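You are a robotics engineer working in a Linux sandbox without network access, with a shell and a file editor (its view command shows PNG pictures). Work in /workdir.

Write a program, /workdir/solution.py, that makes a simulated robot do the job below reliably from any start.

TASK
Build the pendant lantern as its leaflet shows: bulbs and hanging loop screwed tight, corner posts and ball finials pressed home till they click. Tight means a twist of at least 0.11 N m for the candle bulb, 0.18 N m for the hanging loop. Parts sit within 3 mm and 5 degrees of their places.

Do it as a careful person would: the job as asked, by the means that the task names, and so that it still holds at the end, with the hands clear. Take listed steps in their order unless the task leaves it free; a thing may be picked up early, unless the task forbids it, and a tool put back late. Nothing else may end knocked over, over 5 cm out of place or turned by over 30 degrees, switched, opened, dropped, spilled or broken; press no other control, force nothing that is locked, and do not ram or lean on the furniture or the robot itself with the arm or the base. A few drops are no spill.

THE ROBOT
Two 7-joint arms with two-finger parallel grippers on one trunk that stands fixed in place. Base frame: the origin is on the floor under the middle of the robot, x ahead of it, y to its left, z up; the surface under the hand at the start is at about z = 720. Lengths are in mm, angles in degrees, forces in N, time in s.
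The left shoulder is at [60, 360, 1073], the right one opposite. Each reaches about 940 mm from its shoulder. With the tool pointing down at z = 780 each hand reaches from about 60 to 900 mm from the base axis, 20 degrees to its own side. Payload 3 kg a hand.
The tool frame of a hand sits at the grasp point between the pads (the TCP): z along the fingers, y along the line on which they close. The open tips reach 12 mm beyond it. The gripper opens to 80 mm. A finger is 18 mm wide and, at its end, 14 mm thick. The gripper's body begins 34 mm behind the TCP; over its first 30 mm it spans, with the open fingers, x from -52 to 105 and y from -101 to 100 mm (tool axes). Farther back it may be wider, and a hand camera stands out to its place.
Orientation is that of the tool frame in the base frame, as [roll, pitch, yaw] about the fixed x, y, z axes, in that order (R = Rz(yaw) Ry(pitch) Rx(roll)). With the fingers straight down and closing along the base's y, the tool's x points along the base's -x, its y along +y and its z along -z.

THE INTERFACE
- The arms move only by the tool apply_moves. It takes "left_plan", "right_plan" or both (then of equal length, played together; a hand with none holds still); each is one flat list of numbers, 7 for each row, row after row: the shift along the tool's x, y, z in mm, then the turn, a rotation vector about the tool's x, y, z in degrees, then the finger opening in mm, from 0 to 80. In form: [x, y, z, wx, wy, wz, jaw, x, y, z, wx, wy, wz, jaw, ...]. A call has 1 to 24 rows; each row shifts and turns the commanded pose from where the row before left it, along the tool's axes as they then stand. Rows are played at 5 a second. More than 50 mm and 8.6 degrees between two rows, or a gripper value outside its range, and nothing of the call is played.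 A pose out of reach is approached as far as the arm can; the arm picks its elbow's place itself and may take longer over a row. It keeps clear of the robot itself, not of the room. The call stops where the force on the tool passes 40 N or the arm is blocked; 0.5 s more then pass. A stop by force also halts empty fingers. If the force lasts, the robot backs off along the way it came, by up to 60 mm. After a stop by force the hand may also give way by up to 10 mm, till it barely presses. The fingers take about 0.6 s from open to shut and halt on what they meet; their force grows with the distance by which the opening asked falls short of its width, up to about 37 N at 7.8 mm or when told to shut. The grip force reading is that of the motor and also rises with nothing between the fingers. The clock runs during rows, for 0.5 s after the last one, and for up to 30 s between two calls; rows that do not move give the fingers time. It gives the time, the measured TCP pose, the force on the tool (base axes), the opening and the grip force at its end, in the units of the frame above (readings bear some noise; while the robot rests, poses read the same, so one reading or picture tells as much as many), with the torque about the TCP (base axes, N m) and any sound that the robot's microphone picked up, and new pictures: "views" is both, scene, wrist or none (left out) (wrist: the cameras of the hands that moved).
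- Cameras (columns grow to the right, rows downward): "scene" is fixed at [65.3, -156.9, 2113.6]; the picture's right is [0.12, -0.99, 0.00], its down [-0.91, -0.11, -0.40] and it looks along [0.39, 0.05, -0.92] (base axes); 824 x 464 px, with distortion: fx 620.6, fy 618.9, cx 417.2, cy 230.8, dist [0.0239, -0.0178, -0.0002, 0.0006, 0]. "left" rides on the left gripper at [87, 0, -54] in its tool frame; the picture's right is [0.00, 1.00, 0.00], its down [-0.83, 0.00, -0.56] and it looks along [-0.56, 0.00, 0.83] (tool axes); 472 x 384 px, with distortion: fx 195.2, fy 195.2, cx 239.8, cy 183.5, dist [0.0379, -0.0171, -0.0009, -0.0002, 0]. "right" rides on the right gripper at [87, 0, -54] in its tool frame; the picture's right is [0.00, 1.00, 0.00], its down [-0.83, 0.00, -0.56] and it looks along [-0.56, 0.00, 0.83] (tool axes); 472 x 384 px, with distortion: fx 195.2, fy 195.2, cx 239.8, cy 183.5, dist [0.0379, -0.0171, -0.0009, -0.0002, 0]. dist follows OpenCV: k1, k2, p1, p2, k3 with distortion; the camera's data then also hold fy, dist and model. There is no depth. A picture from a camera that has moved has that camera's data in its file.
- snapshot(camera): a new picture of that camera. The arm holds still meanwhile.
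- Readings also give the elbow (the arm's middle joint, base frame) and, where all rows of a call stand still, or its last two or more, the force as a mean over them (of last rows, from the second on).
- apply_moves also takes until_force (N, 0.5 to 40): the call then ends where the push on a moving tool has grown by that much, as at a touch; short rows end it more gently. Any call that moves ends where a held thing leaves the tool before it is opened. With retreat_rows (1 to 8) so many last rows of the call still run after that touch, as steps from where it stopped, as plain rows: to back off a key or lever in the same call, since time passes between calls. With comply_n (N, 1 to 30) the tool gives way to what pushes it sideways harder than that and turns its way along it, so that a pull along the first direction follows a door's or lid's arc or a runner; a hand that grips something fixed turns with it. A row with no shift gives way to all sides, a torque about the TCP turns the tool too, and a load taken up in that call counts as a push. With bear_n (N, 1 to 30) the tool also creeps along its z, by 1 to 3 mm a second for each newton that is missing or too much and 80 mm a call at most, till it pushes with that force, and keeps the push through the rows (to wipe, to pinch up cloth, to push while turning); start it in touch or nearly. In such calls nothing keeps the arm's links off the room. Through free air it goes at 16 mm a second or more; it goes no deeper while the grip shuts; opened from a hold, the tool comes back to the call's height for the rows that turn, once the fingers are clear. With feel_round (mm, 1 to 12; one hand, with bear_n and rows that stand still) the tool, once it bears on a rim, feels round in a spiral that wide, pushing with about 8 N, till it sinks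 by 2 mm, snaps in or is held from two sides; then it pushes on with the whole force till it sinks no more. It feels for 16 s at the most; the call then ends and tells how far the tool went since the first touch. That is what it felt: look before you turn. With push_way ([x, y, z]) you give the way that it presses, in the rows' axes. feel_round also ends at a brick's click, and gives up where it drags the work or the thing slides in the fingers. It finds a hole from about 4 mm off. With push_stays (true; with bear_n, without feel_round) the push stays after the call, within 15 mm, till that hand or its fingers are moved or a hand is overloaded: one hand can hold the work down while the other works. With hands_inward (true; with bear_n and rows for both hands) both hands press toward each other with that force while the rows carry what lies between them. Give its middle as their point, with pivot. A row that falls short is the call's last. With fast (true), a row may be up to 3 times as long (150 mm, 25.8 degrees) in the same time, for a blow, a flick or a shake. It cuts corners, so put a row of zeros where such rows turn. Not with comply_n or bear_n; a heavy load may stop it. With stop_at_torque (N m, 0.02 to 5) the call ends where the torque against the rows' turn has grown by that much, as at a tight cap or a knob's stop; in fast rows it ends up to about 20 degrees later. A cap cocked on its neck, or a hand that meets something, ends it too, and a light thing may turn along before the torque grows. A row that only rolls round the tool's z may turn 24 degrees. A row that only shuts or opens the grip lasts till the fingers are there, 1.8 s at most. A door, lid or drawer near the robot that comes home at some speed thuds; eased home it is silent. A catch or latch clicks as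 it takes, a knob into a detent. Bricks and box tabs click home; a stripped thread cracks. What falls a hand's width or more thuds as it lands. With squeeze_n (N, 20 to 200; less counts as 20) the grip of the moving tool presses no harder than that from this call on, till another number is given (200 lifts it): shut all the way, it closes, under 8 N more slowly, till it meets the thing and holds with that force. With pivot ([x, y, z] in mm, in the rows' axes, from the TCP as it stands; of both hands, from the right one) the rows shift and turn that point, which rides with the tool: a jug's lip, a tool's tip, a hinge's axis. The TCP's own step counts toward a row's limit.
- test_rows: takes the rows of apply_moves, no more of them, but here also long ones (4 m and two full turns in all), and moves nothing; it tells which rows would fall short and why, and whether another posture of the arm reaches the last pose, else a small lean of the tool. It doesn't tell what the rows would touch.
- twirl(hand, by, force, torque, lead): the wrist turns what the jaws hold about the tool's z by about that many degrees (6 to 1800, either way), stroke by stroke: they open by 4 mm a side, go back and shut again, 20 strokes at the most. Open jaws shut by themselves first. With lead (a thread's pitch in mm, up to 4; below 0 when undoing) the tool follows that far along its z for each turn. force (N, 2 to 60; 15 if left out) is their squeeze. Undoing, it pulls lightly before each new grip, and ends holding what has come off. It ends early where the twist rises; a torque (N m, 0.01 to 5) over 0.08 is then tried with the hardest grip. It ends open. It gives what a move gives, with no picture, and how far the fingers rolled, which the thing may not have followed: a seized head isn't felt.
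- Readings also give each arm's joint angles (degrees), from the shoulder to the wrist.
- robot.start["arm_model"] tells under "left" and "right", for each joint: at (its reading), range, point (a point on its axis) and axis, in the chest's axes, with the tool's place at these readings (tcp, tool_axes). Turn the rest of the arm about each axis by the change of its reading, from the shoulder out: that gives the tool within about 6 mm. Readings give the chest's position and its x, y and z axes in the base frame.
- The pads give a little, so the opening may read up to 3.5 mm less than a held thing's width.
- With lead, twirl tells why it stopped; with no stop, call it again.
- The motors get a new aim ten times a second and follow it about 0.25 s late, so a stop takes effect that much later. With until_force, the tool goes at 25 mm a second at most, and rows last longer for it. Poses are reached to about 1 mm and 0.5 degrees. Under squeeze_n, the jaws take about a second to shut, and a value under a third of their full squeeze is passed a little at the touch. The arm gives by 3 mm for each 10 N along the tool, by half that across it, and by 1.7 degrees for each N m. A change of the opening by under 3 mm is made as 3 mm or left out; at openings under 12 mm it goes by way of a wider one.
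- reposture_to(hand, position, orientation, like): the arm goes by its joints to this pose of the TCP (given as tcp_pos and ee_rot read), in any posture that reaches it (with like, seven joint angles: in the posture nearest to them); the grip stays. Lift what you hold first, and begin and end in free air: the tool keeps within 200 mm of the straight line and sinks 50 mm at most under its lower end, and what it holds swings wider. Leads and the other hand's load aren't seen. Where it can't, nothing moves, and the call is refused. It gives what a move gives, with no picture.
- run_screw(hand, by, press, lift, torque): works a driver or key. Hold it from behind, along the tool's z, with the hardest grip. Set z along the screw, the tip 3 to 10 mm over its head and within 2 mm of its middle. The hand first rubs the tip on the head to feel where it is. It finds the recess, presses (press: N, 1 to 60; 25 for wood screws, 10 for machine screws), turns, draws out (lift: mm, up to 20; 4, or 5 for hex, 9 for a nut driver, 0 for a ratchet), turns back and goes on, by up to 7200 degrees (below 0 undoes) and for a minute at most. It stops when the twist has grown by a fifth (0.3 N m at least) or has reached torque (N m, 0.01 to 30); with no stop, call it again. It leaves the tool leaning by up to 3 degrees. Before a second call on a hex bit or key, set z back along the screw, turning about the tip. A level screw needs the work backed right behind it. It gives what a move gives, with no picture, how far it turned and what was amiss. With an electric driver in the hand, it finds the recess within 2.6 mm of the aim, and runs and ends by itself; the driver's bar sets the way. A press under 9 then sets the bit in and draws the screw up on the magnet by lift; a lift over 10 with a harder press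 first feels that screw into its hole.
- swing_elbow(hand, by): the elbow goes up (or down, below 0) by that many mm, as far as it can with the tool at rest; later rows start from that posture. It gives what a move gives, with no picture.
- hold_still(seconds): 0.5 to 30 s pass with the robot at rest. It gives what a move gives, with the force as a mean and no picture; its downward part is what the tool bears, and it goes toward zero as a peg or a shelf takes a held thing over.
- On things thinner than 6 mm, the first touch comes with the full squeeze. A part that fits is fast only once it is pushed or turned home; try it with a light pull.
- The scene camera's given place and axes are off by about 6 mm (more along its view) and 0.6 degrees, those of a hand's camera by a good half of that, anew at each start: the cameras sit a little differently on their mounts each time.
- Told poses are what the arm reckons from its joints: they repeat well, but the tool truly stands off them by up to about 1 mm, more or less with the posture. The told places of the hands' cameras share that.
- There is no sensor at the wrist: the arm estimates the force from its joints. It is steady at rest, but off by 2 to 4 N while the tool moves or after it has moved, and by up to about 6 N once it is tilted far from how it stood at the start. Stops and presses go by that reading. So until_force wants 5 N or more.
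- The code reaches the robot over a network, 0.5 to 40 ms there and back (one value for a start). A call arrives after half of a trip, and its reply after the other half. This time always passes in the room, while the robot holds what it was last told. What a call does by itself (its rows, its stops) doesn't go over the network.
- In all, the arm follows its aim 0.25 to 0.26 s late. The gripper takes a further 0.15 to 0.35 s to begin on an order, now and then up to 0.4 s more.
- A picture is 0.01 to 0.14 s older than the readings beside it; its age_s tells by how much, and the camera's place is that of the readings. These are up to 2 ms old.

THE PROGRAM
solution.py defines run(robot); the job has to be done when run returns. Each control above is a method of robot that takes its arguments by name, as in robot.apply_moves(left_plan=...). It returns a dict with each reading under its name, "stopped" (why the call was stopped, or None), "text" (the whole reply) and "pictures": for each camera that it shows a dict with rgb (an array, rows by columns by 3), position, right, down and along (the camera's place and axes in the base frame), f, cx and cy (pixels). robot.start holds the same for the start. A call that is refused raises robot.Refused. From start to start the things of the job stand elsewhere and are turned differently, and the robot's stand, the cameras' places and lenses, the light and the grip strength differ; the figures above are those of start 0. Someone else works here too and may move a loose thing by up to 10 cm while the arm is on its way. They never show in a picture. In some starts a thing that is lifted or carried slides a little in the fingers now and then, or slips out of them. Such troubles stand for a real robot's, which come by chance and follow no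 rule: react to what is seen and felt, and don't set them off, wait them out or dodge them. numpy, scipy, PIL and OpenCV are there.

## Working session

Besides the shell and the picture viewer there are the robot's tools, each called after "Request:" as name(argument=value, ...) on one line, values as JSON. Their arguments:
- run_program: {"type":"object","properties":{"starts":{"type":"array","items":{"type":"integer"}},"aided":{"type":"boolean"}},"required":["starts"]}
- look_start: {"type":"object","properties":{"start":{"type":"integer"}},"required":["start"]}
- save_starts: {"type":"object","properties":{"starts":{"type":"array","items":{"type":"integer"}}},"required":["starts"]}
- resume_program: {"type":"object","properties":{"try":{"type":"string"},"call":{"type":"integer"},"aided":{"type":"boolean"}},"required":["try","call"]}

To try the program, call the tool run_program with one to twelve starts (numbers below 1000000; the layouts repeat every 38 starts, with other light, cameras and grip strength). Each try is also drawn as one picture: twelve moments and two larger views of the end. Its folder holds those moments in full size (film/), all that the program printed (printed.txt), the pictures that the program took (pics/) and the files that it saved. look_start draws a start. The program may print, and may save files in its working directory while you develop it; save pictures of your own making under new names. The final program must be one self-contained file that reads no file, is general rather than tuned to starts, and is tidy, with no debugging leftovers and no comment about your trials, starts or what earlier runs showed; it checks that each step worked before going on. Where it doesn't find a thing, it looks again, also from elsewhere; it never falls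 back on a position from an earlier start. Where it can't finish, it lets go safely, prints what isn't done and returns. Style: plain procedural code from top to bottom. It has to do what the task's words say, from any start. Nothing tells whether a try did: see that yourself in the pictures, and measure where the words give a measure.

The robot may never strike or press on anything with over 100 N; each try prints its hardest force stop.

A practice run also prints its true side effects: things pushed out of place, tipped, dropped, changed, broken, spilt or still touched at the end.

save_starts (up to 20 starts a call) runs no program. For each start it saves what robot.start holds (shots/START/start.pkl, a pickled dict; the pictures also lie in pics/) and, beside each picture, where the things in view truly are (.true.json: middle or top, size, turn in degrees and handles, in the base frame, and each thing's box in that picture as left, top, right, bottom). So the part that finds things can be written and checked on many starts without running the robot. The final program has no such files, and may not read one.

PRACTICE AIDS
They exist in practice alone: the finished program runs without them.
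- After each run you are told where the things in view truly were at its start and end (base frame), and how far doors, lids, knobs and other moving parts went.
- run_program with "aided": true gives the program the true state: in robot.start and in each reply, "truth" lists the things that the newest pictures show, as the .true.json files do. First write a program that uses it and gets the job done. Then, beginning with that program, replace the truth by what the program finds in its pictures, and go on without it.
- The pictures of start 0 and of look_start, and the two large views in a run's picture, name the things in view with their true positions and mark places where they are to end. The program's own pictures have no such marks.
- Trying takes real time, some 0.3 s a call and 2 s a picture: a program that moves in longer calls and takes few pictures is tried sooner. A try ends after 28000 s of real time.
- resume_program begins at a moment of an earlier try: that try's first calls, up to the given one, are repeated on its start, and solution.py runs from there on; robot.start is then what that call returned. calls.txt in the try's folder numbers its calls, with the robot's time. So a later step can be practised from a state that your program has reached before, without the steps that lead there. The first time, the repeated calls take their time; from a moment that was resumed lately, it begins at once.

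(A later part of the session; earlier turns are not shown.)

View /workdir/v/a.png

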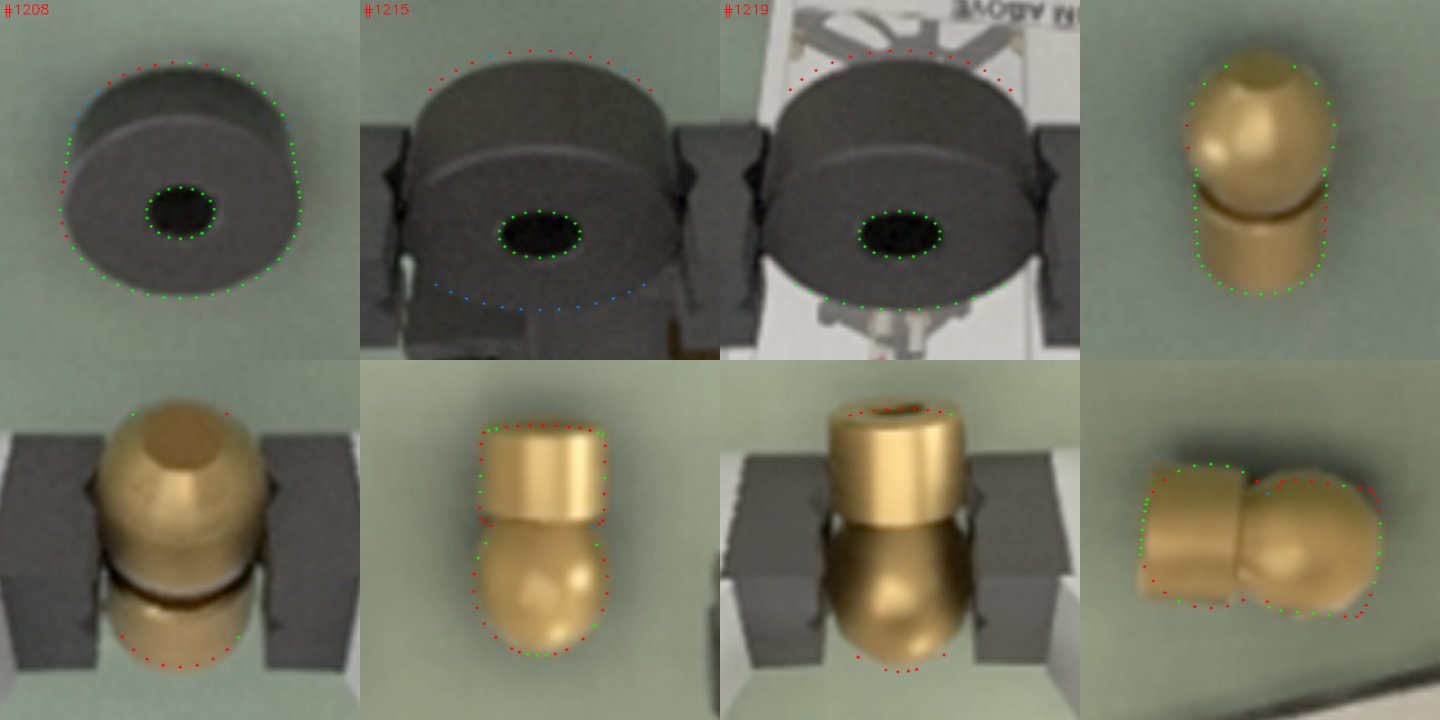

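```bash
cd /workdir && wc -l src/*.py && cat src/s1_basics.py src/s2_build.py src/s3_parts.py
```

```text
   68 src/s1_basics.py
  114 src/s2_build.py
   75 src/s3_parts.py
  230 src/s4_vision.py
  192 src/s5_arm.py
  198 src/s6_room.py
  252 src/s7_find.py
  158 src/s8_plan.py
  373 src/s9_job.py
 1660 total
"""Build the pendant lantern in the order of its leaflet.

Lengths are in mm, angles in degrees, forces in N. A pose is a 4 x 4 matrix. A part's own
frame has its origin in the middle of its foot and z up along its axis, as it sits when built.
"""
import itertools

import cv2
import numpy as np
from scipy.spatial import ConvexHull, cKDTree
from scipy.spatial.transform import Rotation

HANDS = ("right", "left")
TABLE_Z = 720.0
UP = np.array([0.0, 0.0, 1.0])


# ---------------------------------------------------------------- poses

def unit(v):
    v = np.asarray(v, float)
    return v / np.maximum(np.linalg.norm(v, axis=-1, keepdims=True), 1e-9)


def shift(x=0.0, y=0.0, z=0.0):
    pose = np.eye(4)
    pose[:3, 3] = x, y, z
    return pose


def turn(x=0.0, y=0.0, z=0.0):
    """The pose that turns by this rotation vector."""
    pose = np.eye(4)
    pose[:3, :3] = cv2.Rodrigues(np.radians([x, y, z]))[0]
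    return pose


def inverse(pose):
    back = np.eye(4)
    back[:3, :3] = pose[:3, :3].T
    back[:3, 3] = -pose[:3, :3].T @ pose[:3, 3]
    return back


def carry(pose, points):
    return np.asarray(points, float) @ pose[:3, :3].T + pose[:3, 3]


def turn_between(a, b):
    """The rotation vector from pose a to pose b, in the axes of a."""
    return Rotation.from_matrix(a[:3, :3].T @ b[:3, :3]).as_rotvec(degrees=True)


def angle(u, v):
    return float(np.degrees(np.arccos(np.clip(unit(u) @ unit(v), -1, 1))))


def heading(v):
    return float(np.degrees(np.arctan2(v[1], v[0])))


def wrap(degrees):
    return (degrees + 180.0) % 360.0 - 180.0


def apart(a, b):
    return float(np.linalg.norm(a[:3, 3] - b[:3, 3]))


# ---------------------------------------------------------------- shapes

BRASS, BLACK, WHITE, WOOD, GREEN = range(5)
OUTLINE, HOLE = 0, 1


def piece(colour, corners=None, creases=(), limbs=()):
    """A convex solid, with the creases and round flanks that can show as edges in a picture.

    A crease is (point, tangent, the normals of its two faces, sort); a limb is (point on an
    axis, that axis, radius, slope of the radius).
    """
    solids = []
    if corners is not None:
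        hull = ConvexHull(np.asarray(corners, float))
        planes = np.unique(np.round(hull.equations, 4), axis=0)
        solids.append({"corners": hull.points[hull.vertices], "planes": planes, "colour": colour})
    return {"solids": solids,
            "creases": [np.hstack([*crease, colour]) for crease in creases],
            "limbs": [np.hstack([*limb, colour]) for limb in limbs]}


def spread(a, b, gap=3.0):
    """Points about gap apart on the line from a to b, its ends left out."""
    a, b = np.asarray(a, float), np.asarray(b, float)
    count = max(1, round(float(np.linalg.norm(b - a)) / gap))
    return [a + (b - a) * (i + 0.5) / count for i in range(count)]


def compass(count):
    turns = np.arange(count) * 2 * np.pi / count
    return np.column_stack([np.cos(turns), np.sin(turns), np.zeros(count)])


def box(colour, low, high, gap=4.0):
    ends, axes = np.array([low, high], float), np.eye(3)
    creases = []
    for k, i, j in itertools.product(range(3), (0, 1), (0, 1)):
        u, v = (k + 1) % 3, (k + 2) % 3
        line = ends.copy()
        line[:, u], line[:, v] = ends[i, u], ends[j, v]
        creases += [(point, axes[k], axes[u] * (2 * i - 1), axes[v] * (2 * j - 1), OUTLINE)
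                    for point in spread(*line, gap)]
    return piece(colour, list(itertools.product(*ends.T)), creases)


def lathe(colour, profile, x=0.0, y=0.0):
    """A convex round solid from its (height, radius) pairs."""
    profile = np.array(profile, float)
    slopes = np.diff(profile[:, 1]) / np.diff(profile[:, 0])
    corners = [(x, y, z) + r * way for z, r in profile for way in compass(16)]
    limbs = [((x, y, z), UP, r, slope) for a, b, slope in zip(profile, profile[1:], slopes)
             for z, r in spread(a, b, 2.0)]
    creases = [((x, y, z) + r * way, np.cross(UP, way), face * UP, unit(way - slope * UP), OUTLINE)
               for (z, r), slope, face in ((profile[0], slopes[0], -1), (profile[-1], slopes[-1], 1))
               if r > 2 for way in compass(int(12 + 2 * r))]
    return piece(colour, corners, creases, limbs)


def rod(colour, a, b, radius):
    way = unit(np.subtract(b, a))
    across = compass(8)[:, :2] @ np.linalg.svd(way[None])[2][1:]
    return piece(colour, [end + radius * side for end in (a, b) for side in across],
                 limbs=[(point, way, radius, 0.0) for point in spread(a, b)])


def round_hole(colour, x, y, z, radius, face=1):
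    return piece(colour, creases=[((x, y, z) + radius * way, np.cross(UP, way), face * UP, -way, HOLE)
                                  for way in compass(int(10 + 2 * radius))])


def square_hole(colour, x, y, z, half):
    return piece(colour, creases=[
        ((x, y, z) + half * (way + along * np.cross(UP, way)), np.cross(UP, way), UP, -way, HOLE)
        for way in compass(4) for along in (-0.6, -0.2, 0.2, 0.6)])


def shape(*pieces):
    solids = [solid for one in pieces for solid in one["solids"]]
    corners = np.vstack([solid["corners"] for solid in solids])
    middle = (corners.min(0) + corners.max(0)) / 2
    return {"solids": solids, "corners": corners, "middle": middle,
            "radius": np.linalg.norm(corners - middle, axis=1).max(),
            "planes": np.vstack([solid["planes"] for solid in solids]).astype(np.float32),
            "first_planes": np.cumsum([0] + [len(solid["planes"]) for solid in solids[:-1]]),
            "creases": np.array([c for one in pieces for c in one["creases"]]).reshape(-1, 14),
            "limbs": np.array([c for one in pieces for c in one["limbs"]]).reshape(-1, 9)}


def distance_to(form, pose, points):
    """A lower bound of each point's distance from a shape; below zero inside it."""
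    local = carry(inverse(pose), points).astype(np.float32)
    heights = form["planes"][:, :3] @ local.T + form["planes"][:, 3:]
    return np.maximum.reduceat(heights, form["first_planes"], axis=0).min(0)


def hidden_by(form, pose, points, eye, grow):
    """Which points a shape, grown by so much, hides from the eye."""
    sight = points - eye
    to_middle = carry(pose, form["middle"]) - eye
    share = np.clip(sight @ to_middle / (sight * sight).sum(1), 0, 1)
    near = np.linalg.norm(to_middle - share[:, None] * sight, axis=1) < form["radius"] + abs(grow)
    hidden = np.zeros(len(points), bool)
    if near.any():
        back, planes = inverse(pose), form["planes"]
        start = planes[:, :3] @ carry(back, points[near]).T.astype(np.float32) + planes[:, 3:] - grow
        end = (planes[:, :3] @ carry(back, eye) + planes[:, 3] - grow)[:, None].astype(np.float32)
        cross = start / np.where(start == end, 1e-6, start - end)
        enter = np.maximum.reduceat(np.where(start >= end, cross, 0), form["first_planes"], axis=0)
        leave = np.minimum.reduceat(np.where(start < end, cross, 1), form["first_planes"], axis=0)
        hidden[near] = (np.maximum(enter, 0) < np.minimum(leave, 1)).any(0)
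    return hidden


# ---------------------------------------------------------------- the kit

STEMS = 37.0 * compass(12)[[3, 7, 11], :2]
CORNERS = 73.0 * np.array([(1, 1), (-1, 1), (-1, -1), (1, -1)])
RACK_SLOTS, RACK_FLOOR, RACK_TOP = (-84.0, -28.0, 28.0, 84.0), 8.0, 36.0
BLOCK_HOLES = (-70.0, 0.0, 70.0)
BULB_GLASS = [(16.5, 7.3), (23, 10.8), (28, 13.7), (38, 16), (47, 16), (63, 12.2), (73, 7.6), (85, 0.6)]


def unlined(solid):
    return {**solid, "creases": [], "limbs": []}


def base_shape():
    pieces = [box(BLACK, (-84.6, -84.6, 2), (84.6, 84.6, 8))]
    for low, high in ((-83.4, -72), (72, 83.4)):
        pieces += [box(BLACK, (-73, low, 8), (73, high, 16.4)), box(BLACK, (low, -73, 8), (high, 73, 16.4))]
    for x, y in CORNERS:
        pieces += [box(BLACK, (x - 12, y - 12, 8), (x + 12, y + 12, 30.3), 3.0), square_hole(BLACK, x, y, 30.3, 6.4)]
    for x, y in STEMS:
        pieces += [unlined(lathe(BRASS, [(8, 13), (22, 13)], x, y)), lathe(BRASS, [(22, 8.9), (90, 8.9)], x, y),
                   round_hole(BRASS, x, y, 90, 6.4)]
    return shape(*pieces)


def roof_shape():
    pieces = [lathe(BLACK, [(28, 14), (52, 14)]), lathe(BRASS, [(52, 4), (71, 4)])]
    for low, high in ((-85, -63), (63, 85)):
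        pieces += [box(BLACK, (-85, low, 0), (85, high, 10)), box(BLACK, (low, -63, 0), (high, 63, 10))]
    pieces += [round_hole(BLACK, x, y, 10, 3.7) for x, y in CORNERS]
    for way in compass(4):
        rib = [way * out + UP * z for out, z in ((72, 11.7), (57, 17.6), (42, 19), (27, 22), (12, 31.7))]
        pieces += [rod(BLACK, a, b, 4) for a, b in zip(rib, rib[1:])]
    return shape(*pieces)


def loop_shape():
    ring = compass(18)[:, [0, 2, 1]] * 14.7 + 30.6 * UP
    return shape(lathe(BRASS, [(0, 12.2), (11, 12.2)]), round_hole(BRASS, 0, 0, 0, 4.2, -1),
                 *[rod(BRASS, a, b, 2.9) for a, b in zip(ring, np.roll(ring, 1, axis=0))])


def finial_shape():
    ball = [(19.4 + 9 * np.sin(a), 9 * np.cos(a)) for a in np.radians(np.linspace(-65, 65, 11))]
    return shape(lathe(BRASS, [(0, 8.3), (10.6, 8.3)]), lathe(BRASS, ball), round_hole(BRASS, 0, 0, 0, 3.3, -1))


def tube_shape(colour, foot, top, height, bore):
    return shape(lathe(colour, [(0, foot), (height, top)]), round_hole(colour, 0, 0, height, bore),
                 round_hole(colour, 0, 0, 0, bore, -1))


SHAPES = {
    "base": base_shape(),
    "roof": roof_shape(),
    "loop": loop_shape(),
    "finial": finial_shape(),
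    "cup": tube_shape(BRASS, 19.1, 21.1, 12.2, 9.8),
    "sleeve": tube_shape(WHITE, 12, 12, 55, 9.7),
    "collar": tube_shape(BLACK, 15.5, 15.5, 12, 4.4),
    "bulb": shape(lathe(WHITE, [(0.5, 5.4), (16.5, 5.4)]), lathe(WHITE, BULB_GLASS)),
    "post": shape(box(BLACK, (-6, -6, 0), (6, 6, 175), 3.0), lathe(BLACK, [(175, 3), (192, 3), (194.5, 1.5)])),
    "rack": shape(box(WOOD, (-110, -32, 0), (110, 32, RACK_TOP))),
    "block": shape(box(WOOD, (-100, -28, 0), (100, 28, 24.5)), *[round_hole(WOOD, x, 0, 24.5, 7) for x in BLOCK_HOLES]),
}
FINGER = shape(box(BLACK, (-9, 0, -7), (9, 14.5, 12)),
               piece(WHITE, [(side * 10, y, z) for side in (-1, 1)
                             for y, z in ((9, -6), (17, -6), (16, -22), (27, -22), (13, -36), (27, -36))]))
PALM = shape(box(WHITE, (-20, -102, -100), (20, 102, -34)))


def gripper_at(tool, jaw):
    return [(PALM, tool), (FINGER, tool @ shift(y=jaw / 2)), (FINGER, tool @ turn(z=180) @ shift(y=jaw / 2))]
```

```bash
cd /workdir && cat src/s4_vision.py src/s5_arm.py
```

```text
# ---------------------------------------------------------------- pictures

EYES = {}  # each hand camera's pose in its tool frame
TINTS = {}  # the table's hue in each hand camera


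def ramp(value, start, end):
    return np.clip((value - start) / (end - start), 0, 1)


def colour_shares(rgb, hand):
    """How much each pixel looks brass, black, white, wooden and table green.

    Hues are taken relative to the table's, which a camera's first picture gives beside the grey gripper.
    """
    smooth = cv2.GaussianBlur(rgb, (0, 0), 0.7)
    logs = np.log(smooth + 6)
    hues, light = logs[..., ::2] - logs[..., 1:2], logs[..., 1]
    if hand not in TINTS:
        grey = np.median(hues[-12:], axis=(0, 1))
        table = (hues < grey - (0.05, 0.04)).all(2)
        TINTS[hand] = np.median(hues[table], axis=0) if table.mean() > 0.03 else grey - (0.11, 0.14)
    red, blue = cv2.split(hues - TINTS[hand])
    glare = ramp(smooth[..., 1], 215, 240) * ramp(blue, 0.03, -0.03)
    warm = np.maximum(ramp(red - 0.5 * blue, 0.18, 0.34), glare)
    yellow = np.maximum(ramp(-blue - 0.7 * red, -0.04, 0.04), glare)
    green = ramp(red, 0.085, 0.04) * ramp(blue, 0.17, 0.09) * (1 - warm)
    table = green > 0.8
    dark = ramp(light - np.median(light[table] if table.mean() > 0.03 else light), -0.35, -0.65)
    plain = np.clip(1 - warm - green, 0, 1)
    return np.dstack([warm * yellow, plain * dark, plain * (1 - dark), warm * (1 - yellow),
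                      green]).astype(np.float32)


def make_view(picture, hand, tool, jaw):
    rgb = picture["rgb"].astype(np.float32)
    if hand not in EYES:
        told = shift(*picture["position"])
        axes = np.column_stack([picture["right"], picture["down"], picture["along"]])
        told[:3, :3] = Rotation.from_matrix(axes).as_matrix()
        EYES[hand] = inverse(tool) @ told
    red, green, blue = cv2.split(rgb)
    return {"hand": hand, "tool": tool, "jaw": jaw, "colours": colour_shares(rgb, hand),
            "tones": np.dstack([0.3 * red + 0.6 * green + 0.1 * blue, 2.5 * (red - green), blue - green]),
            "focal": np.array([picture["f"], picture.get("fy", picture["f"])]),
            "centre": np.array([picture["cx"], picture["cy"]]),
            "dist": np.array(picture.get("dist", np.zeros(5)), float)}


def camera(view):
    return view["tool"] @ EYES[view["hand"]]


def project(view, points):
    """The pixels of points; what lies beside or behind the camera lands outside the picture."""
    local = carry(inverse(camera(view)), points)
    flat = local[..., :2] / np.maximum(local[..., 2:], 1.0)
    x, y = np.clip(flat[..., 0], -1.5, 1.5), np.clip(flat[..., 1], -1.5, 1.5)
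    k1, k2, p1, p2, k3 = view["dist"]
    r2 = np.minimum(x * x + y * y, 2.6)
    flat = flat * (1 + r2 * (k1 + r2 * (k2 + r2 * k3)))[..., None]
    flat[..., 0] += 2 * p1 * x * y + p2 * (r2 + 2 * x * x)
    flat[..., 1] += p1 * (r2 + 2 * y * y) + 2 * p2 * x * y
    return np.clip(flat, -40, 40) * view["focal"] + view["centre"]


def on_level(view, pixels, z):
    """Where the rays through pixels meet the level z."""
    flat = (np.asarray(pixels, float).reshape(-1, 1, 2) - view["centre"]) / view["focal"]
    flat = cv2.undistortPoints(flat, np.eye(3), view["dist"]).reshape(-1, 2)
    eye = camera(view)
    rays = np.column_stack([flat, np.ones(len(flat))]) @ eye[:3, :3].T
    return eye[:3, 3] + rays * ((z - eye[2, 3]) / np.minimum(rays[:, 2:], -1e-3))


def sample(image, pixels):
    grid = np.asarray(pixels, np.float32).reshape(len(pixels), -1, 2)
    values = cv2.remap(image, grid, None, cv2.INTER_LINEAR, borderMode=cv2.BORDER_REPLICATE)
    return values.reshape(*np.shape(pixels)[:-1], *image.shape[2:])


def in_picture(view, pixels, border=5):
    rows, columns = view["colours"].shape[:2]
    return ((pixels > border) & (pixels < (columns - 1 - border, rows - 1 - border))).all(-1)


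def in_sight(view, points, others, grow=2.0):
    """Which points the picture shows, with these (shape, pose) pairs and the hand in the way."""
    seen = in_picture(view, project(view, points))
    for form, pose in others + gripper_at(view["tool"], view["jaw"]):
        if seen.any():
            seen[seen] = ~hidden_by(form, pose, points[seen], camera(view)[:3, 3], grow)
    return seen


def paint(view, shapes, colour=None):
    """The silhouette of these (shape, pose) pairs, or that of their solids of one colour."""
    mask = np.zeros(view["colours"].shape[:2], np.uint8)
    solids = [carry(pose, solid["corners"]) for form, pose in shapes for solid in form["solids"]
              if colour in (None, solid["colour"])]
    if solids:
        corners, cuts = np.vstack(solids), np.cumsum([len(solid) for solid in solids])[:-1]
        pixels, depths = np.round(project(view, corners) * 16).astype(np.int32), carry(inverse(camera(view)), corners)[:, 2]
        for outline, depth in zip(np.split(pixels, cuts), np.split(depths, cuts)):
            if (depth > 5).sum() > 2:
                cv2.fillConvexPoly(mask, cv2.convexHull(outline[depth > -40]), 1, shift=4)
    return mask


# ---------------------------------------------------------------- fitting shapes to edges

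def edge_points(view, form, pose, others):
    """The shape's edges that show against another colour: points, outward normals, sorts, colours."""
    eye = carry(inverse(pose), camera(view)[:3, 3])
    point, tangent, first, second = (form["creases"][:, i:i + 3] for i in (0, 3, 6, 9))
    sort, sight = form["creases"][:, 12], unit(eye - point)
    front, back = (first * sight).sum(1), (second * sight).sum(1)
    normal = unit(np.cross(tangent, sight))
    outward = np.where(sort[:, None] == HOLE, second, first + second)
    normal *= np.sign((normal * outward).sum(1))[:, None]
    shown = np.where(sort == HOLE, front > 0.3, front * back < 0)
    shown &= np.abs((tangent * sight).sum(1)) < 0.96
    rows = [np.column_stack([point, normal, form["creases"][:, 12:]])[shown]]

    centre, axis, radius, slope, colour = np.split(form["limbs"], [3, 6, 7, 8], axis=1)
    height = ((eye - centre) * axis).sum(1, keepdims=True)
    toward = eye - centre - height * axis
    cosine = (radius + slope * height) / np.maximum(np.linalg.norm(toward, axis=1, keepdims=True), 1e-6)
    sine = np.sqrt(np.maximum(1 - cosine ** 2, 0))
    for side in (-1, 1):
        way = cosine * unit(toward) + side * sine * np.cross(axis, unit(toward))
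        rows.append(np.column_stack([centre + radius * way, unit(way - slope * axis),
                                     np.full(len(way), OUTLINE), colour])[sine[:, 0] > 0.25])

    rows = np.vstack(rows)
    points, normals = carry(pose, rows[:, :3]), rows[:, 3:6] @ pose[:3, :3].T
    keep = in_sight(view, points, others) & ~hidden_by(form, pose, points, camera(view)[:3, 3], -0.4)
    if keep.any():
        pixels, ways, _ = across_edges(view, points, normals)
        around = others + gripper_at(view["tool"], view["jaw"])
        for colour in np.unique(rows[keep, 7]):
            own, other = paint(view, [(form, pose)], colour), paint(view, around, colour)
            backed = sample(own | other, pixels + 2.5 * ways) | sample(other, pixels)
            keep &= ~((backed > 0) & (rows[:, 7] == colour) & (rows[:, 6] == OUTLINE))
    return rows[keep]


def across_edges(view, points, normals):
    """Each edge point's pixel, its outward way in the picture and the pixels per mm that way."""
    pixels = project(view, points)
    along = unit(project(view, points + 0.2 * np.cross(normals, unit(points - camera(view)[:3, 3]))) - pixels)
    ways = along[:, ::-1] * (1, -1)
    gains = ((project(view, points + 0.2 * normals) - pixels) * ways).sum(1) / 0.2
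    return pixels, ways * np.sign(gains)[:, None], np.abs(gains)


def find_edges(view, pixels, ways, sorts, colours, reach):
    """How many pixels outward each edge truly lies, and how clear it is (0 to 1)."""
    steps = np.arange(-reach - 3, reach + 3.01, 0.5)
    line = pixels[:, None] + steps[:, None] * ways[:, None]
    beside = 0.7 * ways[:, None, ::-1] * (1, -1)
    tones = (sample(view["tones"], line + beside) + sample(view["tones"], line - beside)) / 2
    shares = sample(view["colours"], line)
    each = np.arange(len(pixels))
    own = shares[each, :, colours.astype(int)]
    own += (colours == BRASS)[:, None] * shares[..., WOOD] * 0.5 + (colours == WOOD)[:, None] * shares[..., BRASS]
    own = np.where((sorts == HOLE)[:, None], np.log(tones[..., 0] + 6), own)
    drop = np.zeros_like(own)
    drop[:, 3:-3] = np.clip(own[:, :-6] - own[:, 6:], 0, 1)
    change = np.zeros_like(tones)
    change[:, 1:-1] = tones[:, 2:] - tones[:, :-2]
    change[(sorts == HOLE) | (colours == BLACK), :, 1:] *= 0.3
    steep = cv2.GaussianBlur(np.linalg.norm(change, axis=2), (3, 1), 0)
    merit = np.sqrt(steep) * drop * np.exp(-0.5 * (steps / reach) ** 2) * (np.abs(steps) <= reach)
    best = merit.argmax(1).clip(4, len(steps) - 5)
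    clear = ramp(drop[each, best], 0.1, 0.4)
    for _ in range(2):
        best += np.stack([steep[each, best + i] for i in (-1, 0, 1)]).argmax(0) - 1
    before, peak, after = (steep[each, best + i] for i in (-1, 0, 1))
    fine = np.clip(0.5 * (after - before) / np.maximum(2 * peak - before - after, 1e-3), -1, 1)
    return steps[best] + 0.5 * fine, clear * ramp(peak, 2, 10)


def nudged(pose, twist, about):
    """The pose shifted by twist[:3] and turned by twist[3:] about a point, in outer axes."""
    return shift(*(about + twist[:3])) @ turn(*twist[3:]) @ shift(*-about) @ pose


def fit(form, pose, views, leeway, others=(), reach=6.0, axes=np.eye(3), eye_leeway=None):
    """Fit a shape to the edges in some views.

    leeway is how far the pose may be off along and about the given axes. With eye_leeway, the
    camera's place on the hand is fitted too. Gives the pose and the share of edges that agree.
    """
    sigmas = np.hstack([leeway, 0.3, np.zeros(6) if eye_leeway is None else eye_leeway])
    stiffness = 1 / np.maximum(sigmas, 1e-4) ** 2
    total, agree = np.zeros(13), 0.0
    reaches = [r for r in (reach, reach, 0.7 * reach, 0.5 * reach, 0.3 * reach) if r > 2] + [2, 2, 1.5, 1.5]
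    for count, span in enumerate(reaches):
        if count % 2 == 0:
            edges = [edge_points(view, form, pose, list(others)) for view in views]
        about, slopes, gaps, clears = carry(pose, form["middle"]), [], [], []
        for view, rows in zip(views, edges):
            if len(rows) < 4:
                continue
            points, normals, eye = carry(pose, rows[:, :3]), rows[:, 3:6] @ pose[:3, :3].T, camera(view)
            pixels, ways, gains = across_edges(view, points, normals)
            gap, clear = find_edges(view, pixels, ways, rows[:, 6], rows[:, 7], np.ceil(2 * span) / 2)
            pull = normals * gains[:, None]
            slopes.append(np.column_stack([
                pull @ axes, np.radians(np.cross(points - about, pull)) @ axes, rows[:, 6] == OUTLINE,
                -pull @ eye[:3, :3], -np.radians(np.cross(points - eye[:3, 3], pull)) @ eye[:3, :3]]))
            gaps.append(gap - total[6] * (rows[:, 6] == OUTLINE))
            clears.append(clear)
        if not slopes:
            return pose, 0.0
        slopes, gaps, clears = np.vstack(slopes), np.hstack(gaps), np.hstack(clears)
        step = np.zeros(13)
        for scale in (span, 0.5 * span, 0.25 * span):
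            weights = 2 * clears / (1 + ((gaps - slopes @ step) / scale) ** 2) ** 2
            step = np.linalg.solve((slopes.T * weights) @ slopes + np.diag(stiffness),
                                   slopes.T @ (weights * gaps) - stiffness * total)
        total += step
        pose = nudged(pose, np.hstack([axes @ step[:3], axes @ step[3:6]]), about)
        if eye_leeway is not None:
            EYES[views[0]["hand"]] = EYES[views[0]["hand"]] @ shift(*step[7:10]) @ turn(*step[10:])
        agree = float(np.mean((np.abs(gaps - slopes @ step) < 0.8) & (clears > 0.2)))
    return pose, agree


# ---------------------------------------------------------------- the arms

LINK = {"clicks": 0}  # the robot, its latest readings and the clicks heard so far
ARMS = {hand: {} for hand in HANDS}  # each arm's model, commanded pose and opening, and what it holds


class Setback(Exception):
    """A step did not come off."""


def connect(robot):
    LINK.update(robot=robot, readings=robot.start)
    chest = shift(*robot.start["chest position"])
    chest[:3, :3] = np.transpose(robot.start["chest axes"])
    for hand in HANDS:
        model = robot.start["arm_model"][hand]
        tool = shift(*model["tcp"])
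        tool[:3, :3] = Rotation.from_matrix(np.transpose(model["tool_axes"])).as_matrix()
        ARMS[hand].update(at=np.array(model["at"]), range=np.array(model["range"]), tool=chest @ tool,
                          points=carry(chest, model["point"]), axes=unit(model["axis"]) @ chest[:3, :3].T,
                          aim=tool_pose(hand), rests=0, jaw=80.0, load=None)


def reading(hand, name):
    return np.array(LINK["readings"][f"{hand}_{name}"], float)


def tool_pose(hand):
    pose = shift(*reading(hand, "tcp_pos"))
    pose[:3, :3] = Rotation.from_euler("xyz", reading(hand, "ee_rot"), degrees=True).as_matrix()
    return pose


def command(name, **arguments):
    try:
        LINK["readings"] = getattr(LINK["robot"], name)(**arguments)
    except LINK["robot"].Refused as refusal:
        raise Setback(f"{name} was refused: {refusal}") from refusal
    LINK["clicks"] += any(sound in str(LINK["readings"].get("heard")) for sound in ("snap", "click"))
    return LINK["readings"]


def hand_pose(place, yaw, lean=0.0, roll=0.0):
    """A tool pose. With no lean it points down and its camera looks toward yaw; lean raises the camera."""
    return shift(*place) @ turn(z=yaw) @ turn(x=roll) @ turn(y=lean + 180.0)


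def hand_angles(hand, pose):
    """A tool pose's yaw, lean and roll, the yaw on the turn that suits the wrist."""
    across, along = pose[:3, 1], pose[:3, 2]
    middle = easy_yaw(hand, pose[:3, 3])
    yaw = middle + wrap(heading(across) - 90 - middle)
    roll = np.degrees(np.arcsin(np.clip(across[2], -1, 1)))
    along = along @ (turn(z=yaw) @ turn(x=roll))[:3, :3]
    return np.array([yaw, np.degrees(np.arctan2(-along[0], -along[2])), roll])


def bearing(hand, place):
    return heading(np.asarray(place)[:2] - ARMS[hand]["points"][0, :2])


def stretch(hand, place):
    return float(np.linalg.norm(np.asarray(place)[:2] - ARMS[hand]["points"][0, :2]))


def easy_yaw(hand, place):
    """The yaw at which the last joint is in the middle of its range."""
    return bearing(hand, place) - ARMS[hand]["axes"][0, 2] * ARMS[hand]["range"][6].mean()


def arm_frames(hand, joints):
    """For rows of joint angles: the tool poses and each joint's point and axis."""
    arm = ARMS[hand]
    frames = np.tile(np.eye(4), (len(joints), 1, 1))
    points, axes = [], []
    for point, axis, change in zip(arm["points"], arm["axes"], np.radians(joints - arm["at"]).T):
        points.append(frames[:, :3, :3] @ point + frames[:, :3, 3])
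        axes.append(frames[:, :3, :3] @ axis)
        cross = np.cross(np.eye(3), axis)
        step = np.tile(np.eye(4), (len(joints), 1, 1))
        step[:, :3, :3] += np.sin(change)[:, None, None] * cross + (1 - np.cos(change))[:, None, None] * (cross @ cross)
        step[:, :3, 3] = point - step[:, :3, :3] @ point
        frames = frames @ step
    return frames @ arm["tool"], np.stack(points, 1), np.stack(axes, 1)


def stepped(hand, joints, poses, wish=0.0):
    """Rows of joint angles moved toward tool poses by the least motion, as the robot does it."""
    tools, points, axes = arm_frames(hand, joints)
    twist = Rotation.from_matrix(poses[:, :3, :3] @ tools[:, :3, :3].transpose(0, 2, 1)).as_rotvec()
    error = np.hstack([(poses[:, :3, 3] - tools[:, :3, 3]) / 300, twist])
    effect = np.concatenate([np.cross(axes, tools[:, None, :3, 3] - points) / 300, axes], axis=2)
    left = error - np.einsum("nij,ni->nj", effect, np.radians(wish + 0 * joints))
    weights = np.linalg.solve(effect.transpose(0, 2, 1) @ effect + 0.0005 * np.eye(6), left[..., None])
    step = wish + np.degrees(effect @ weights)[..., 0]
    return joints + step / np.maximum(np.abs(step).max(1, keepdims=True) / 20, 1)


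def spare_turn(hand, joints, poses):
    """How far each row of joint angles stays from the limits; below zero where it misses its pose."""
    low, high = ARMS[hand]["range"].T
    low = low + (0, 0, 0, 28, 0, 0, 0)  # the elbow is straight well before its stop
    spare = np.minimum(joints - low, high - joints).min(1)
    miss = np.linalg.norm((arm_frames(hand, joints)[0] - poses)[:, :3] * (100, 100, 100, 1), axis=(1, 2))
    return np.where(miss < 1.5, np.minimum(spare, 85 - np.abs(joints[:, 2])), -1.0)


def postures(hand, poses):
    """The joint angles at these tool poses, when the arm comes from above with its elbow up."""
    poses, side = np.array(poses), ARMS[hand]["axes"][0, 2]
    starts, joints = [], []
    for pose in poses:
        yaw, way = hand_angles(hand, pose)[0], bearing(hand, pose[:3, 3])
        inward = turn(z=way)[:3, 0] * min(650 - stretch(hand, pose[:3, 3]), 0)
        starts.append(hand_pose(pose[:3, 3] + inward + 60 * UP, yaw))
        joints.append([side * way, 25, 0, 120, 0, 35, side * (way - yaw)])
    starts, joints = np.array(starts), np.array(joints)
    for _ in range(8):
        joints = stepped(hand, joints, starts, -joints * (0, 0, 1, 0, 0, 0, 0))
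    turns = Rotation.from_matrix(starts[:, :3, :3].transpose(0, 2, 1) @ poses[:, :3, :3]).as_rotvec()
    for share in np.minimum(np.arange(1, 25) / 20, 1):
        between = starts + share * (poses - starts)
        between[:, :3, :3] = starts[:, :3, :3] @ Rotation.from_rotvec(share * turns).as_matrix()
        joints = stepped(hand, joints, between)
    return joints


def follow(hand, joints, poses):
    """The joint angles that the arm goes through along these poses."""
    rows = [np.array(joints, float)[None]]
    for pose in poses:
        rows.append(stepped(hand, stepped(hand, rows[-1], pose[None]), pose[None]))
    return np.vstack(rows[1:])


def blend(a, b, share):
    pose = a @ turn(*(turn_between(a, b) * share))
    pose[:3, 3] += (b[:3, 3] - a[:3, 3]) * share
    return pose


def play(hand, poses, **options):
    """Play one row to each pose. Gives why it stopped, or None."""
    arm = ARMS[hand]
    for first in range(0, len(poses), 24):
        rows = []
        for pose in poses[first:first + 24]:
            rows += [*carry(inverse(arm["aim"]), pose[:3, 3]), *turn_between(arm["aim"], pose), arm["jaw"]]
            arm["aim"] = pose
        stopped = command("apply_moves", **{f"{hand}_plan": [float(v) for v in rows]}, **options)["stopped"]
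        actual = tool_pose(hand)
        astray = apart(arm["aim"], actual) > 8 or np.linalg.norm(turn_between(arm["aim"], actual)) > 3
        if stopped or astray or "bear_n" in options or "comply_n" in options:
            arm.update(aim=actual, rests=0)
        if stopped:
            return stopped
    return None


def line(a, b, speed):
    """The poses of the rows from a to b, at so many mm a row."""
    count = max(apart(a, b) / speed, np.linalg.norm(turn_between(a, b)) / min(8.0, speed), 1)
    return [blend(a, b, share) for share in np.linspace(0, 1, int(np.ceil(count)) + 1)[1:]]


def settle(hand):
    """Come to rest in free air, and learn from the reading where the commanded pose lies."""
    arm = ARMS[hand]
    play(hand, [arm["aim"]])
    arm["rests"] = min(arm["rests"] + 1, 4)
    arm["aim"] = blend(arm["aim"], tool_pose(hand), 1 / arm["rests"])


def move(hand, pose, speed=15.0):
    """A straight move through free air."""
    stopped = play(hand, line(ARMS[hand]["aim"], pose, speed))
    if stopped:
        raise Setback(stopped)


def set_jaws(hand, opening, squeeze=200):
    ARMS[hand]["jaw"] = float(np.clip(opening, 0, 80))
    play(hand, [ARMS[hand]["aim"]] * 4, squeeze_n=squeeze)
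    return float(reading(hand, "grip_width"))


def look(hand):
    settle(hand)
    picture = LINK["robot"].snapshot(camera=hand)["pictures"][hand]
    return make_view(picture, hand, tool_pose(hand), float(reading(hand, "grip_width")))
```

```bash
cd /workdir && cat src/s6_room.py
```

```text
# ---------------------------------------------------------------- room to move

THINGS = []  # everything of the kit: kind, pose, and seat (its pose on the base) once it is built in
ROOM = {"clutter": np.zeros((0, 3))}  # points on whatever else stands on the table
PALM_BOXES = np.array([[(-24, -103, -62), (24, 103, -34)], [(-32, -103, -150), (32, 103, -55)],
                       [(25, -7, -112), (62, 7, -78)], [(55, -7, -94), (90, 7, -62)]], float)
CAMERA_BALL = (94.0, 0.0, -63.0), 23.0
SURVEY_Z = TABLE_Z + 320.0  # a hand at this height clears everything on the table


def skin(form, gap=5.0):
    """Points all over a shape's surface."""
    points = [form["corners"], form["creases"][:, :3]]
    for solid in form["solids"]:
        low, high, planes = solid["corners"].min(0), solid["corners"].max(0), solid["planes"]
        grid = np.array(list(itertools.product(*[np.linspace(a, b, int((b - a) / gap) + 2) for a, b in zip(low, high)])))
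        heights = grid @ planes[:, :3].T + planes[:, 3]
        onto = grid - heights.max(1)[:, None] * planes[heights.argmax(1), :3]
        points.append(onto[np.abs(heights.max(1)) < gap / 2])
    points = np.vstack(points)
    return points[np.unique(np.round(points / (0.7 * gap)), axis=0, return_index=True)[1]]


SKINS = {kind: skin(form) for kind, form in SHAPES.items()}


def every(kind):
    return [thing for thing in THINGS if thing["kind"] == kind]


def the(kind):
    if not every(kind):
        raise Setback(f"the {kind} is not to be seen")
    return every(kind)[0]


def besides(*left_out):
    """The things that rest somewhere, but for these."""
    left_out += tuple(ARMS[hand]["load"] for hand in HANDS)
    return [thing for thing in THINGS if not any(thing is other for other in left_out)]


def posed(things):
    return [(SHAPES[thing["kind"]], thing["pose"]) for thing in things]


def obstacles(things):
    return np.vstack([ROOM["clutter"]] + [carry(thing["pose"], SKINS[thing["kind"]]) for thing in things])


def box_distance(points, boxes):
    if len(points) == 0:
        return 99.0
    outside = np.maximum(np.maximum(boxes[:, 0] - points[:, None], points[:, None] - boxes[:, 1]), 0)
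    return float(np.sqrt((outside * outside).sum(2).min()))


def hand_room(pose, jaw, points):
    """The room that the fingers, palm and camera have among these points, up to 40 mm."""
    local = carry(inverse(pose), points)
    local = local[(np.abs(local - (43, 0, -70)) < (115, 145, 122)).all(1)]
    local[:, 1] = np.abs(local[:, 1])
    fingers = np.array([[(-9, 0, -7), (9, 15, 12)], [(-10, 9, -14), (10, 22, -7)],
                        [(-10, 13, -36), (10, 27, -14)]]) + (0, jaw / 2, 0)
    middle, radius = CAMERA_BALL
    palm_corners = [corner for low_high in PALM_BOXES[:2] for corner in itertools.product(*low_high.T)]
    body = min(box_distance(local, PALM_BOXES), np.linalg.norm(local - middle, axis=1).min(initial=99) - radius,
               carry(pose, palm_corners)[:, 2].min() - TABLE_Z, carry(pose, middle)[2] - radius - TABLE_Z)
    return min(box_distance(local, fingers), body - 1, 40.0)


def arm_balls(hand, joints):
    """Balls that cover the forearm and wrist, for rows of joint angles: centres and radii."""
    tools, points, axes = arm_frames(hand, joints)
    elbow, wrist, cross = points[:, 3], points[:, 4], axes[:, 5]
    balls = [(tools[:, :3, 3] - back * tools[:, :3, 2], radius) for back, radius in ((135, 47), (190, 52), (250, 55))]
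    balls += [(wrist + side * cross, 58) for side in (-65, 0, 65)]
    balls += [(wrist + share * (elbow - wrist) + side * cross, 55) for share in (0.2, 0.4) for side in (-60, 60)]
    balls += [(wrist + share * (elbow - wrist), 85) for share in (0.6, 0.8, 1.0)]
    return np.stack([centre for centre, _ in balls], 1), np.array([radius for _, radius in balls])


def arm_room(hand, joints, tree):
    """The room that the arm has from the table and a tree of points, for rows of joint angles."""
    centres, radii = arm_balls(hand, joints)
    nearest = tree.query(centres, distance_upper_bound=140)[0]
    return (np.minimum(nearest, centres[..., 2] - TABLE_Z) - radii).min(1)


def load_room(load, pose, points):
    """The room that a held thing has among these points, up to 40 mm."""
    if load is None:
        return 40.0
    form, at = SHAPES[load["kind"]], pose @ load["grip"]
    near = points[(np.abs(points - carry(at, form["middle"])) < form["radius"] + 40).all(1)]
    return min(distance_to(form, at, near).min(initial=40.0), carry(at, form["corners"])[:, 2].min() - TABLE_Z)


def sweep(hand, a, b, speed):
    """The poses of the rows from a to b, turning the way round that the wrist can."""
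    start, end = hand_angles(hand, a), hand_angles(hand, b)
    count = int(np.ceil(max(apart(a, b) / speed, np.linalg.norm(end - start) / min(7.5, 0.35 * speed), 1)))
    return [hand_pose(a[:3, 3] + share * (b[:3, 3] - a[:3, 3]), *(start + share * (end - start)))
            for share in np.linspace(0, 1, count + 1)[1:]]


def ways_up(hand, pose, level, clear):
    """Up to two poses at this level to which the hand can rise, straight up if it can."""
    rise = max(level - pose[2, 3], 0)
    inward = -carry(turn(z=bearing(hand, pose[:3, 3])), compass(8)[[0, 1, 7, 2, 6, 3, 5, 4]])
    sides = [np.zeros(3)] + [out * way for out in (45, 110) for way in inward]
    tops = [shift(*(side + rise * UP)) @ pose for side in sides]
    reached = spare_turn(hand, postures(hand, tops), np.array(tops)) > 2
    return list(itertools.islice((top for top, good in zip(tops, reached) if good and clear(pose, top)), 2))


def routes(hand, start, goal, clear):
    """Ways from start to goal as lists of corners, the low and short ones first."""
    low, high = sorted((start[2, 3], goal[2, 3]))
    yield [goal]
    for level in [*np.arange(low, high - 20, 50), *(high + np.array([0, 25, 55, 90, 130, 180, 240, 310]))]:
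        for up, over in itertools.product(*[ways_up(hand, pose, level, clear) for pose in (start, goal)]):
            middle = (up[:3, 3] + over[:3, 3]) / 2
            first, last = hand_angles(hand, up), hand_angles(hand, over)
            yield [up, over, goal]
            yield [up, hand_pose(over[:3, 3], *first), over, goal]
            yield [up, hand_pose(up[:3, 3], *last), over, goal]
            for out in (stretch(hand, middle), 560.0, 420.0):
                place = middle + (out - stretch(hand, middle)) * turn(z=bearing(hand, middle))[:3, 0]
                yield [up, hand_pose(place, (first[0] + last[0]) / 2), over, goal]
                yield [up, hand_pose(place, first[0]), hand_pose(place, last[0]), over, goal]


def find_way(hand, joints, start, goal, onward, jaw, load):
    """The corners of a way that keeps hand, load and arm clear and lets the arm go on to a pose, or None."""
    points = obstacles(besides())
    tree, known = cKDTree(points), {}

    def room(pose):
        key = pose.round(2).tobytes()
        if key not in known:
            known[key] = min(hand_room(pose, jaw, points), load_room(load, pose, points))
        return known[key]

    def clear(a, b):
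        return all(room(pose) >= min(margin, *[room(end) - 1 + 0.01 * margin * apart(pose, end) for end in (start, goal)])
                   for pose in sweep(hand, a, b, 15.0))

    present = arm_room(hand, joints[None], tree)[0]
    for margin in (18.0, 7.0):
        for corners in routes(hand, start, goal, clear):
            if all(clear(a, b) for a, b in zip([start] + corners, corners)):
                rows = [pose for a, b in zip([start] + corners, corners + [onward]) for pose in sweep(hand, a, b, 30.0)]
                angles = follow(hand, joints, rows)
                rooms = arm_room(hand, angles, tree)
                if (spare_turn(hand, angles, np.array(rows))[1:].min() > 0
                        and rooms.min() > min(margin, present - 2, max(rooms[-1] - 2, 0))):
                    return corners
    return None


def lift_elbow(hand):
    command("swing_elbow", hand=hand, by=300)
    ARMS[hand].update(aim=tool_pose(hand), rests=0)


def park(hand):
    """Put a hand well out of the other's way, and bring its arm back into its easy posture."""
    side = np.sign(ARMS[hand]["points"][0, 1])
    pose = hand_pose((380, side * 560, SURVEY_Z + 40), side * 30)
    if apart(ARMS[hand]["aim"], pose) > 30:
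        travel(hand, pose, parking=True)
        easy = postures(hand, [pose])[0]
        if np.abs(easy - reading(hand, "joint angles")).max() > 30:
            command("reposture_to", hand=hand, position=pose[:3, 3].tolist(), like=easy.tolist(),
                    orientation=Rotation.from_matrix(pose[:3, :3]).as_euler("xyz", degrees=True).tolist())
            ARMS[hand].update(aim=tool_pose(hand), rests=0)


def travel(hand, goal, onward=None, parking=False):
    """Go to a pose in free air, in a posture from which the hand can go straight on to onward."""
    arm = ARMS[hand]
    if not parking:
        park(HANDS[hand == HANDS[0]])
    jaw = max(arm["jaw"], float(reading(hand, "grip_width")))
    for _ in range(2):
        corners = find_way(hand, reading(hand, "joint angles"), arm["aim"], goal,
                           goal if onward is None else onward, jaw, arm["load"])
        if corners:
            break
        lift_elbow(hand)
    else:
        raise Setback(f"there is no clear way for the {hand} hand")
    legs = [(a, b) for a, b in zip([arm["aim"]] + corners, corners) if b is goal or not np.allclose(a, b)]
    stopped = play(hand, [pose for a, b in legs for pose in sweep(hand, a, b, 25.0 if arm["load"] else 35.0) + [b]])
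    if stopped or apart(arm["aim"], goal) > 3 or np.linalg.norm(turn_between(arm["aim"], goal)) > 2:
        raise Setback(stopped or f"the {hand} hand fell short")
```

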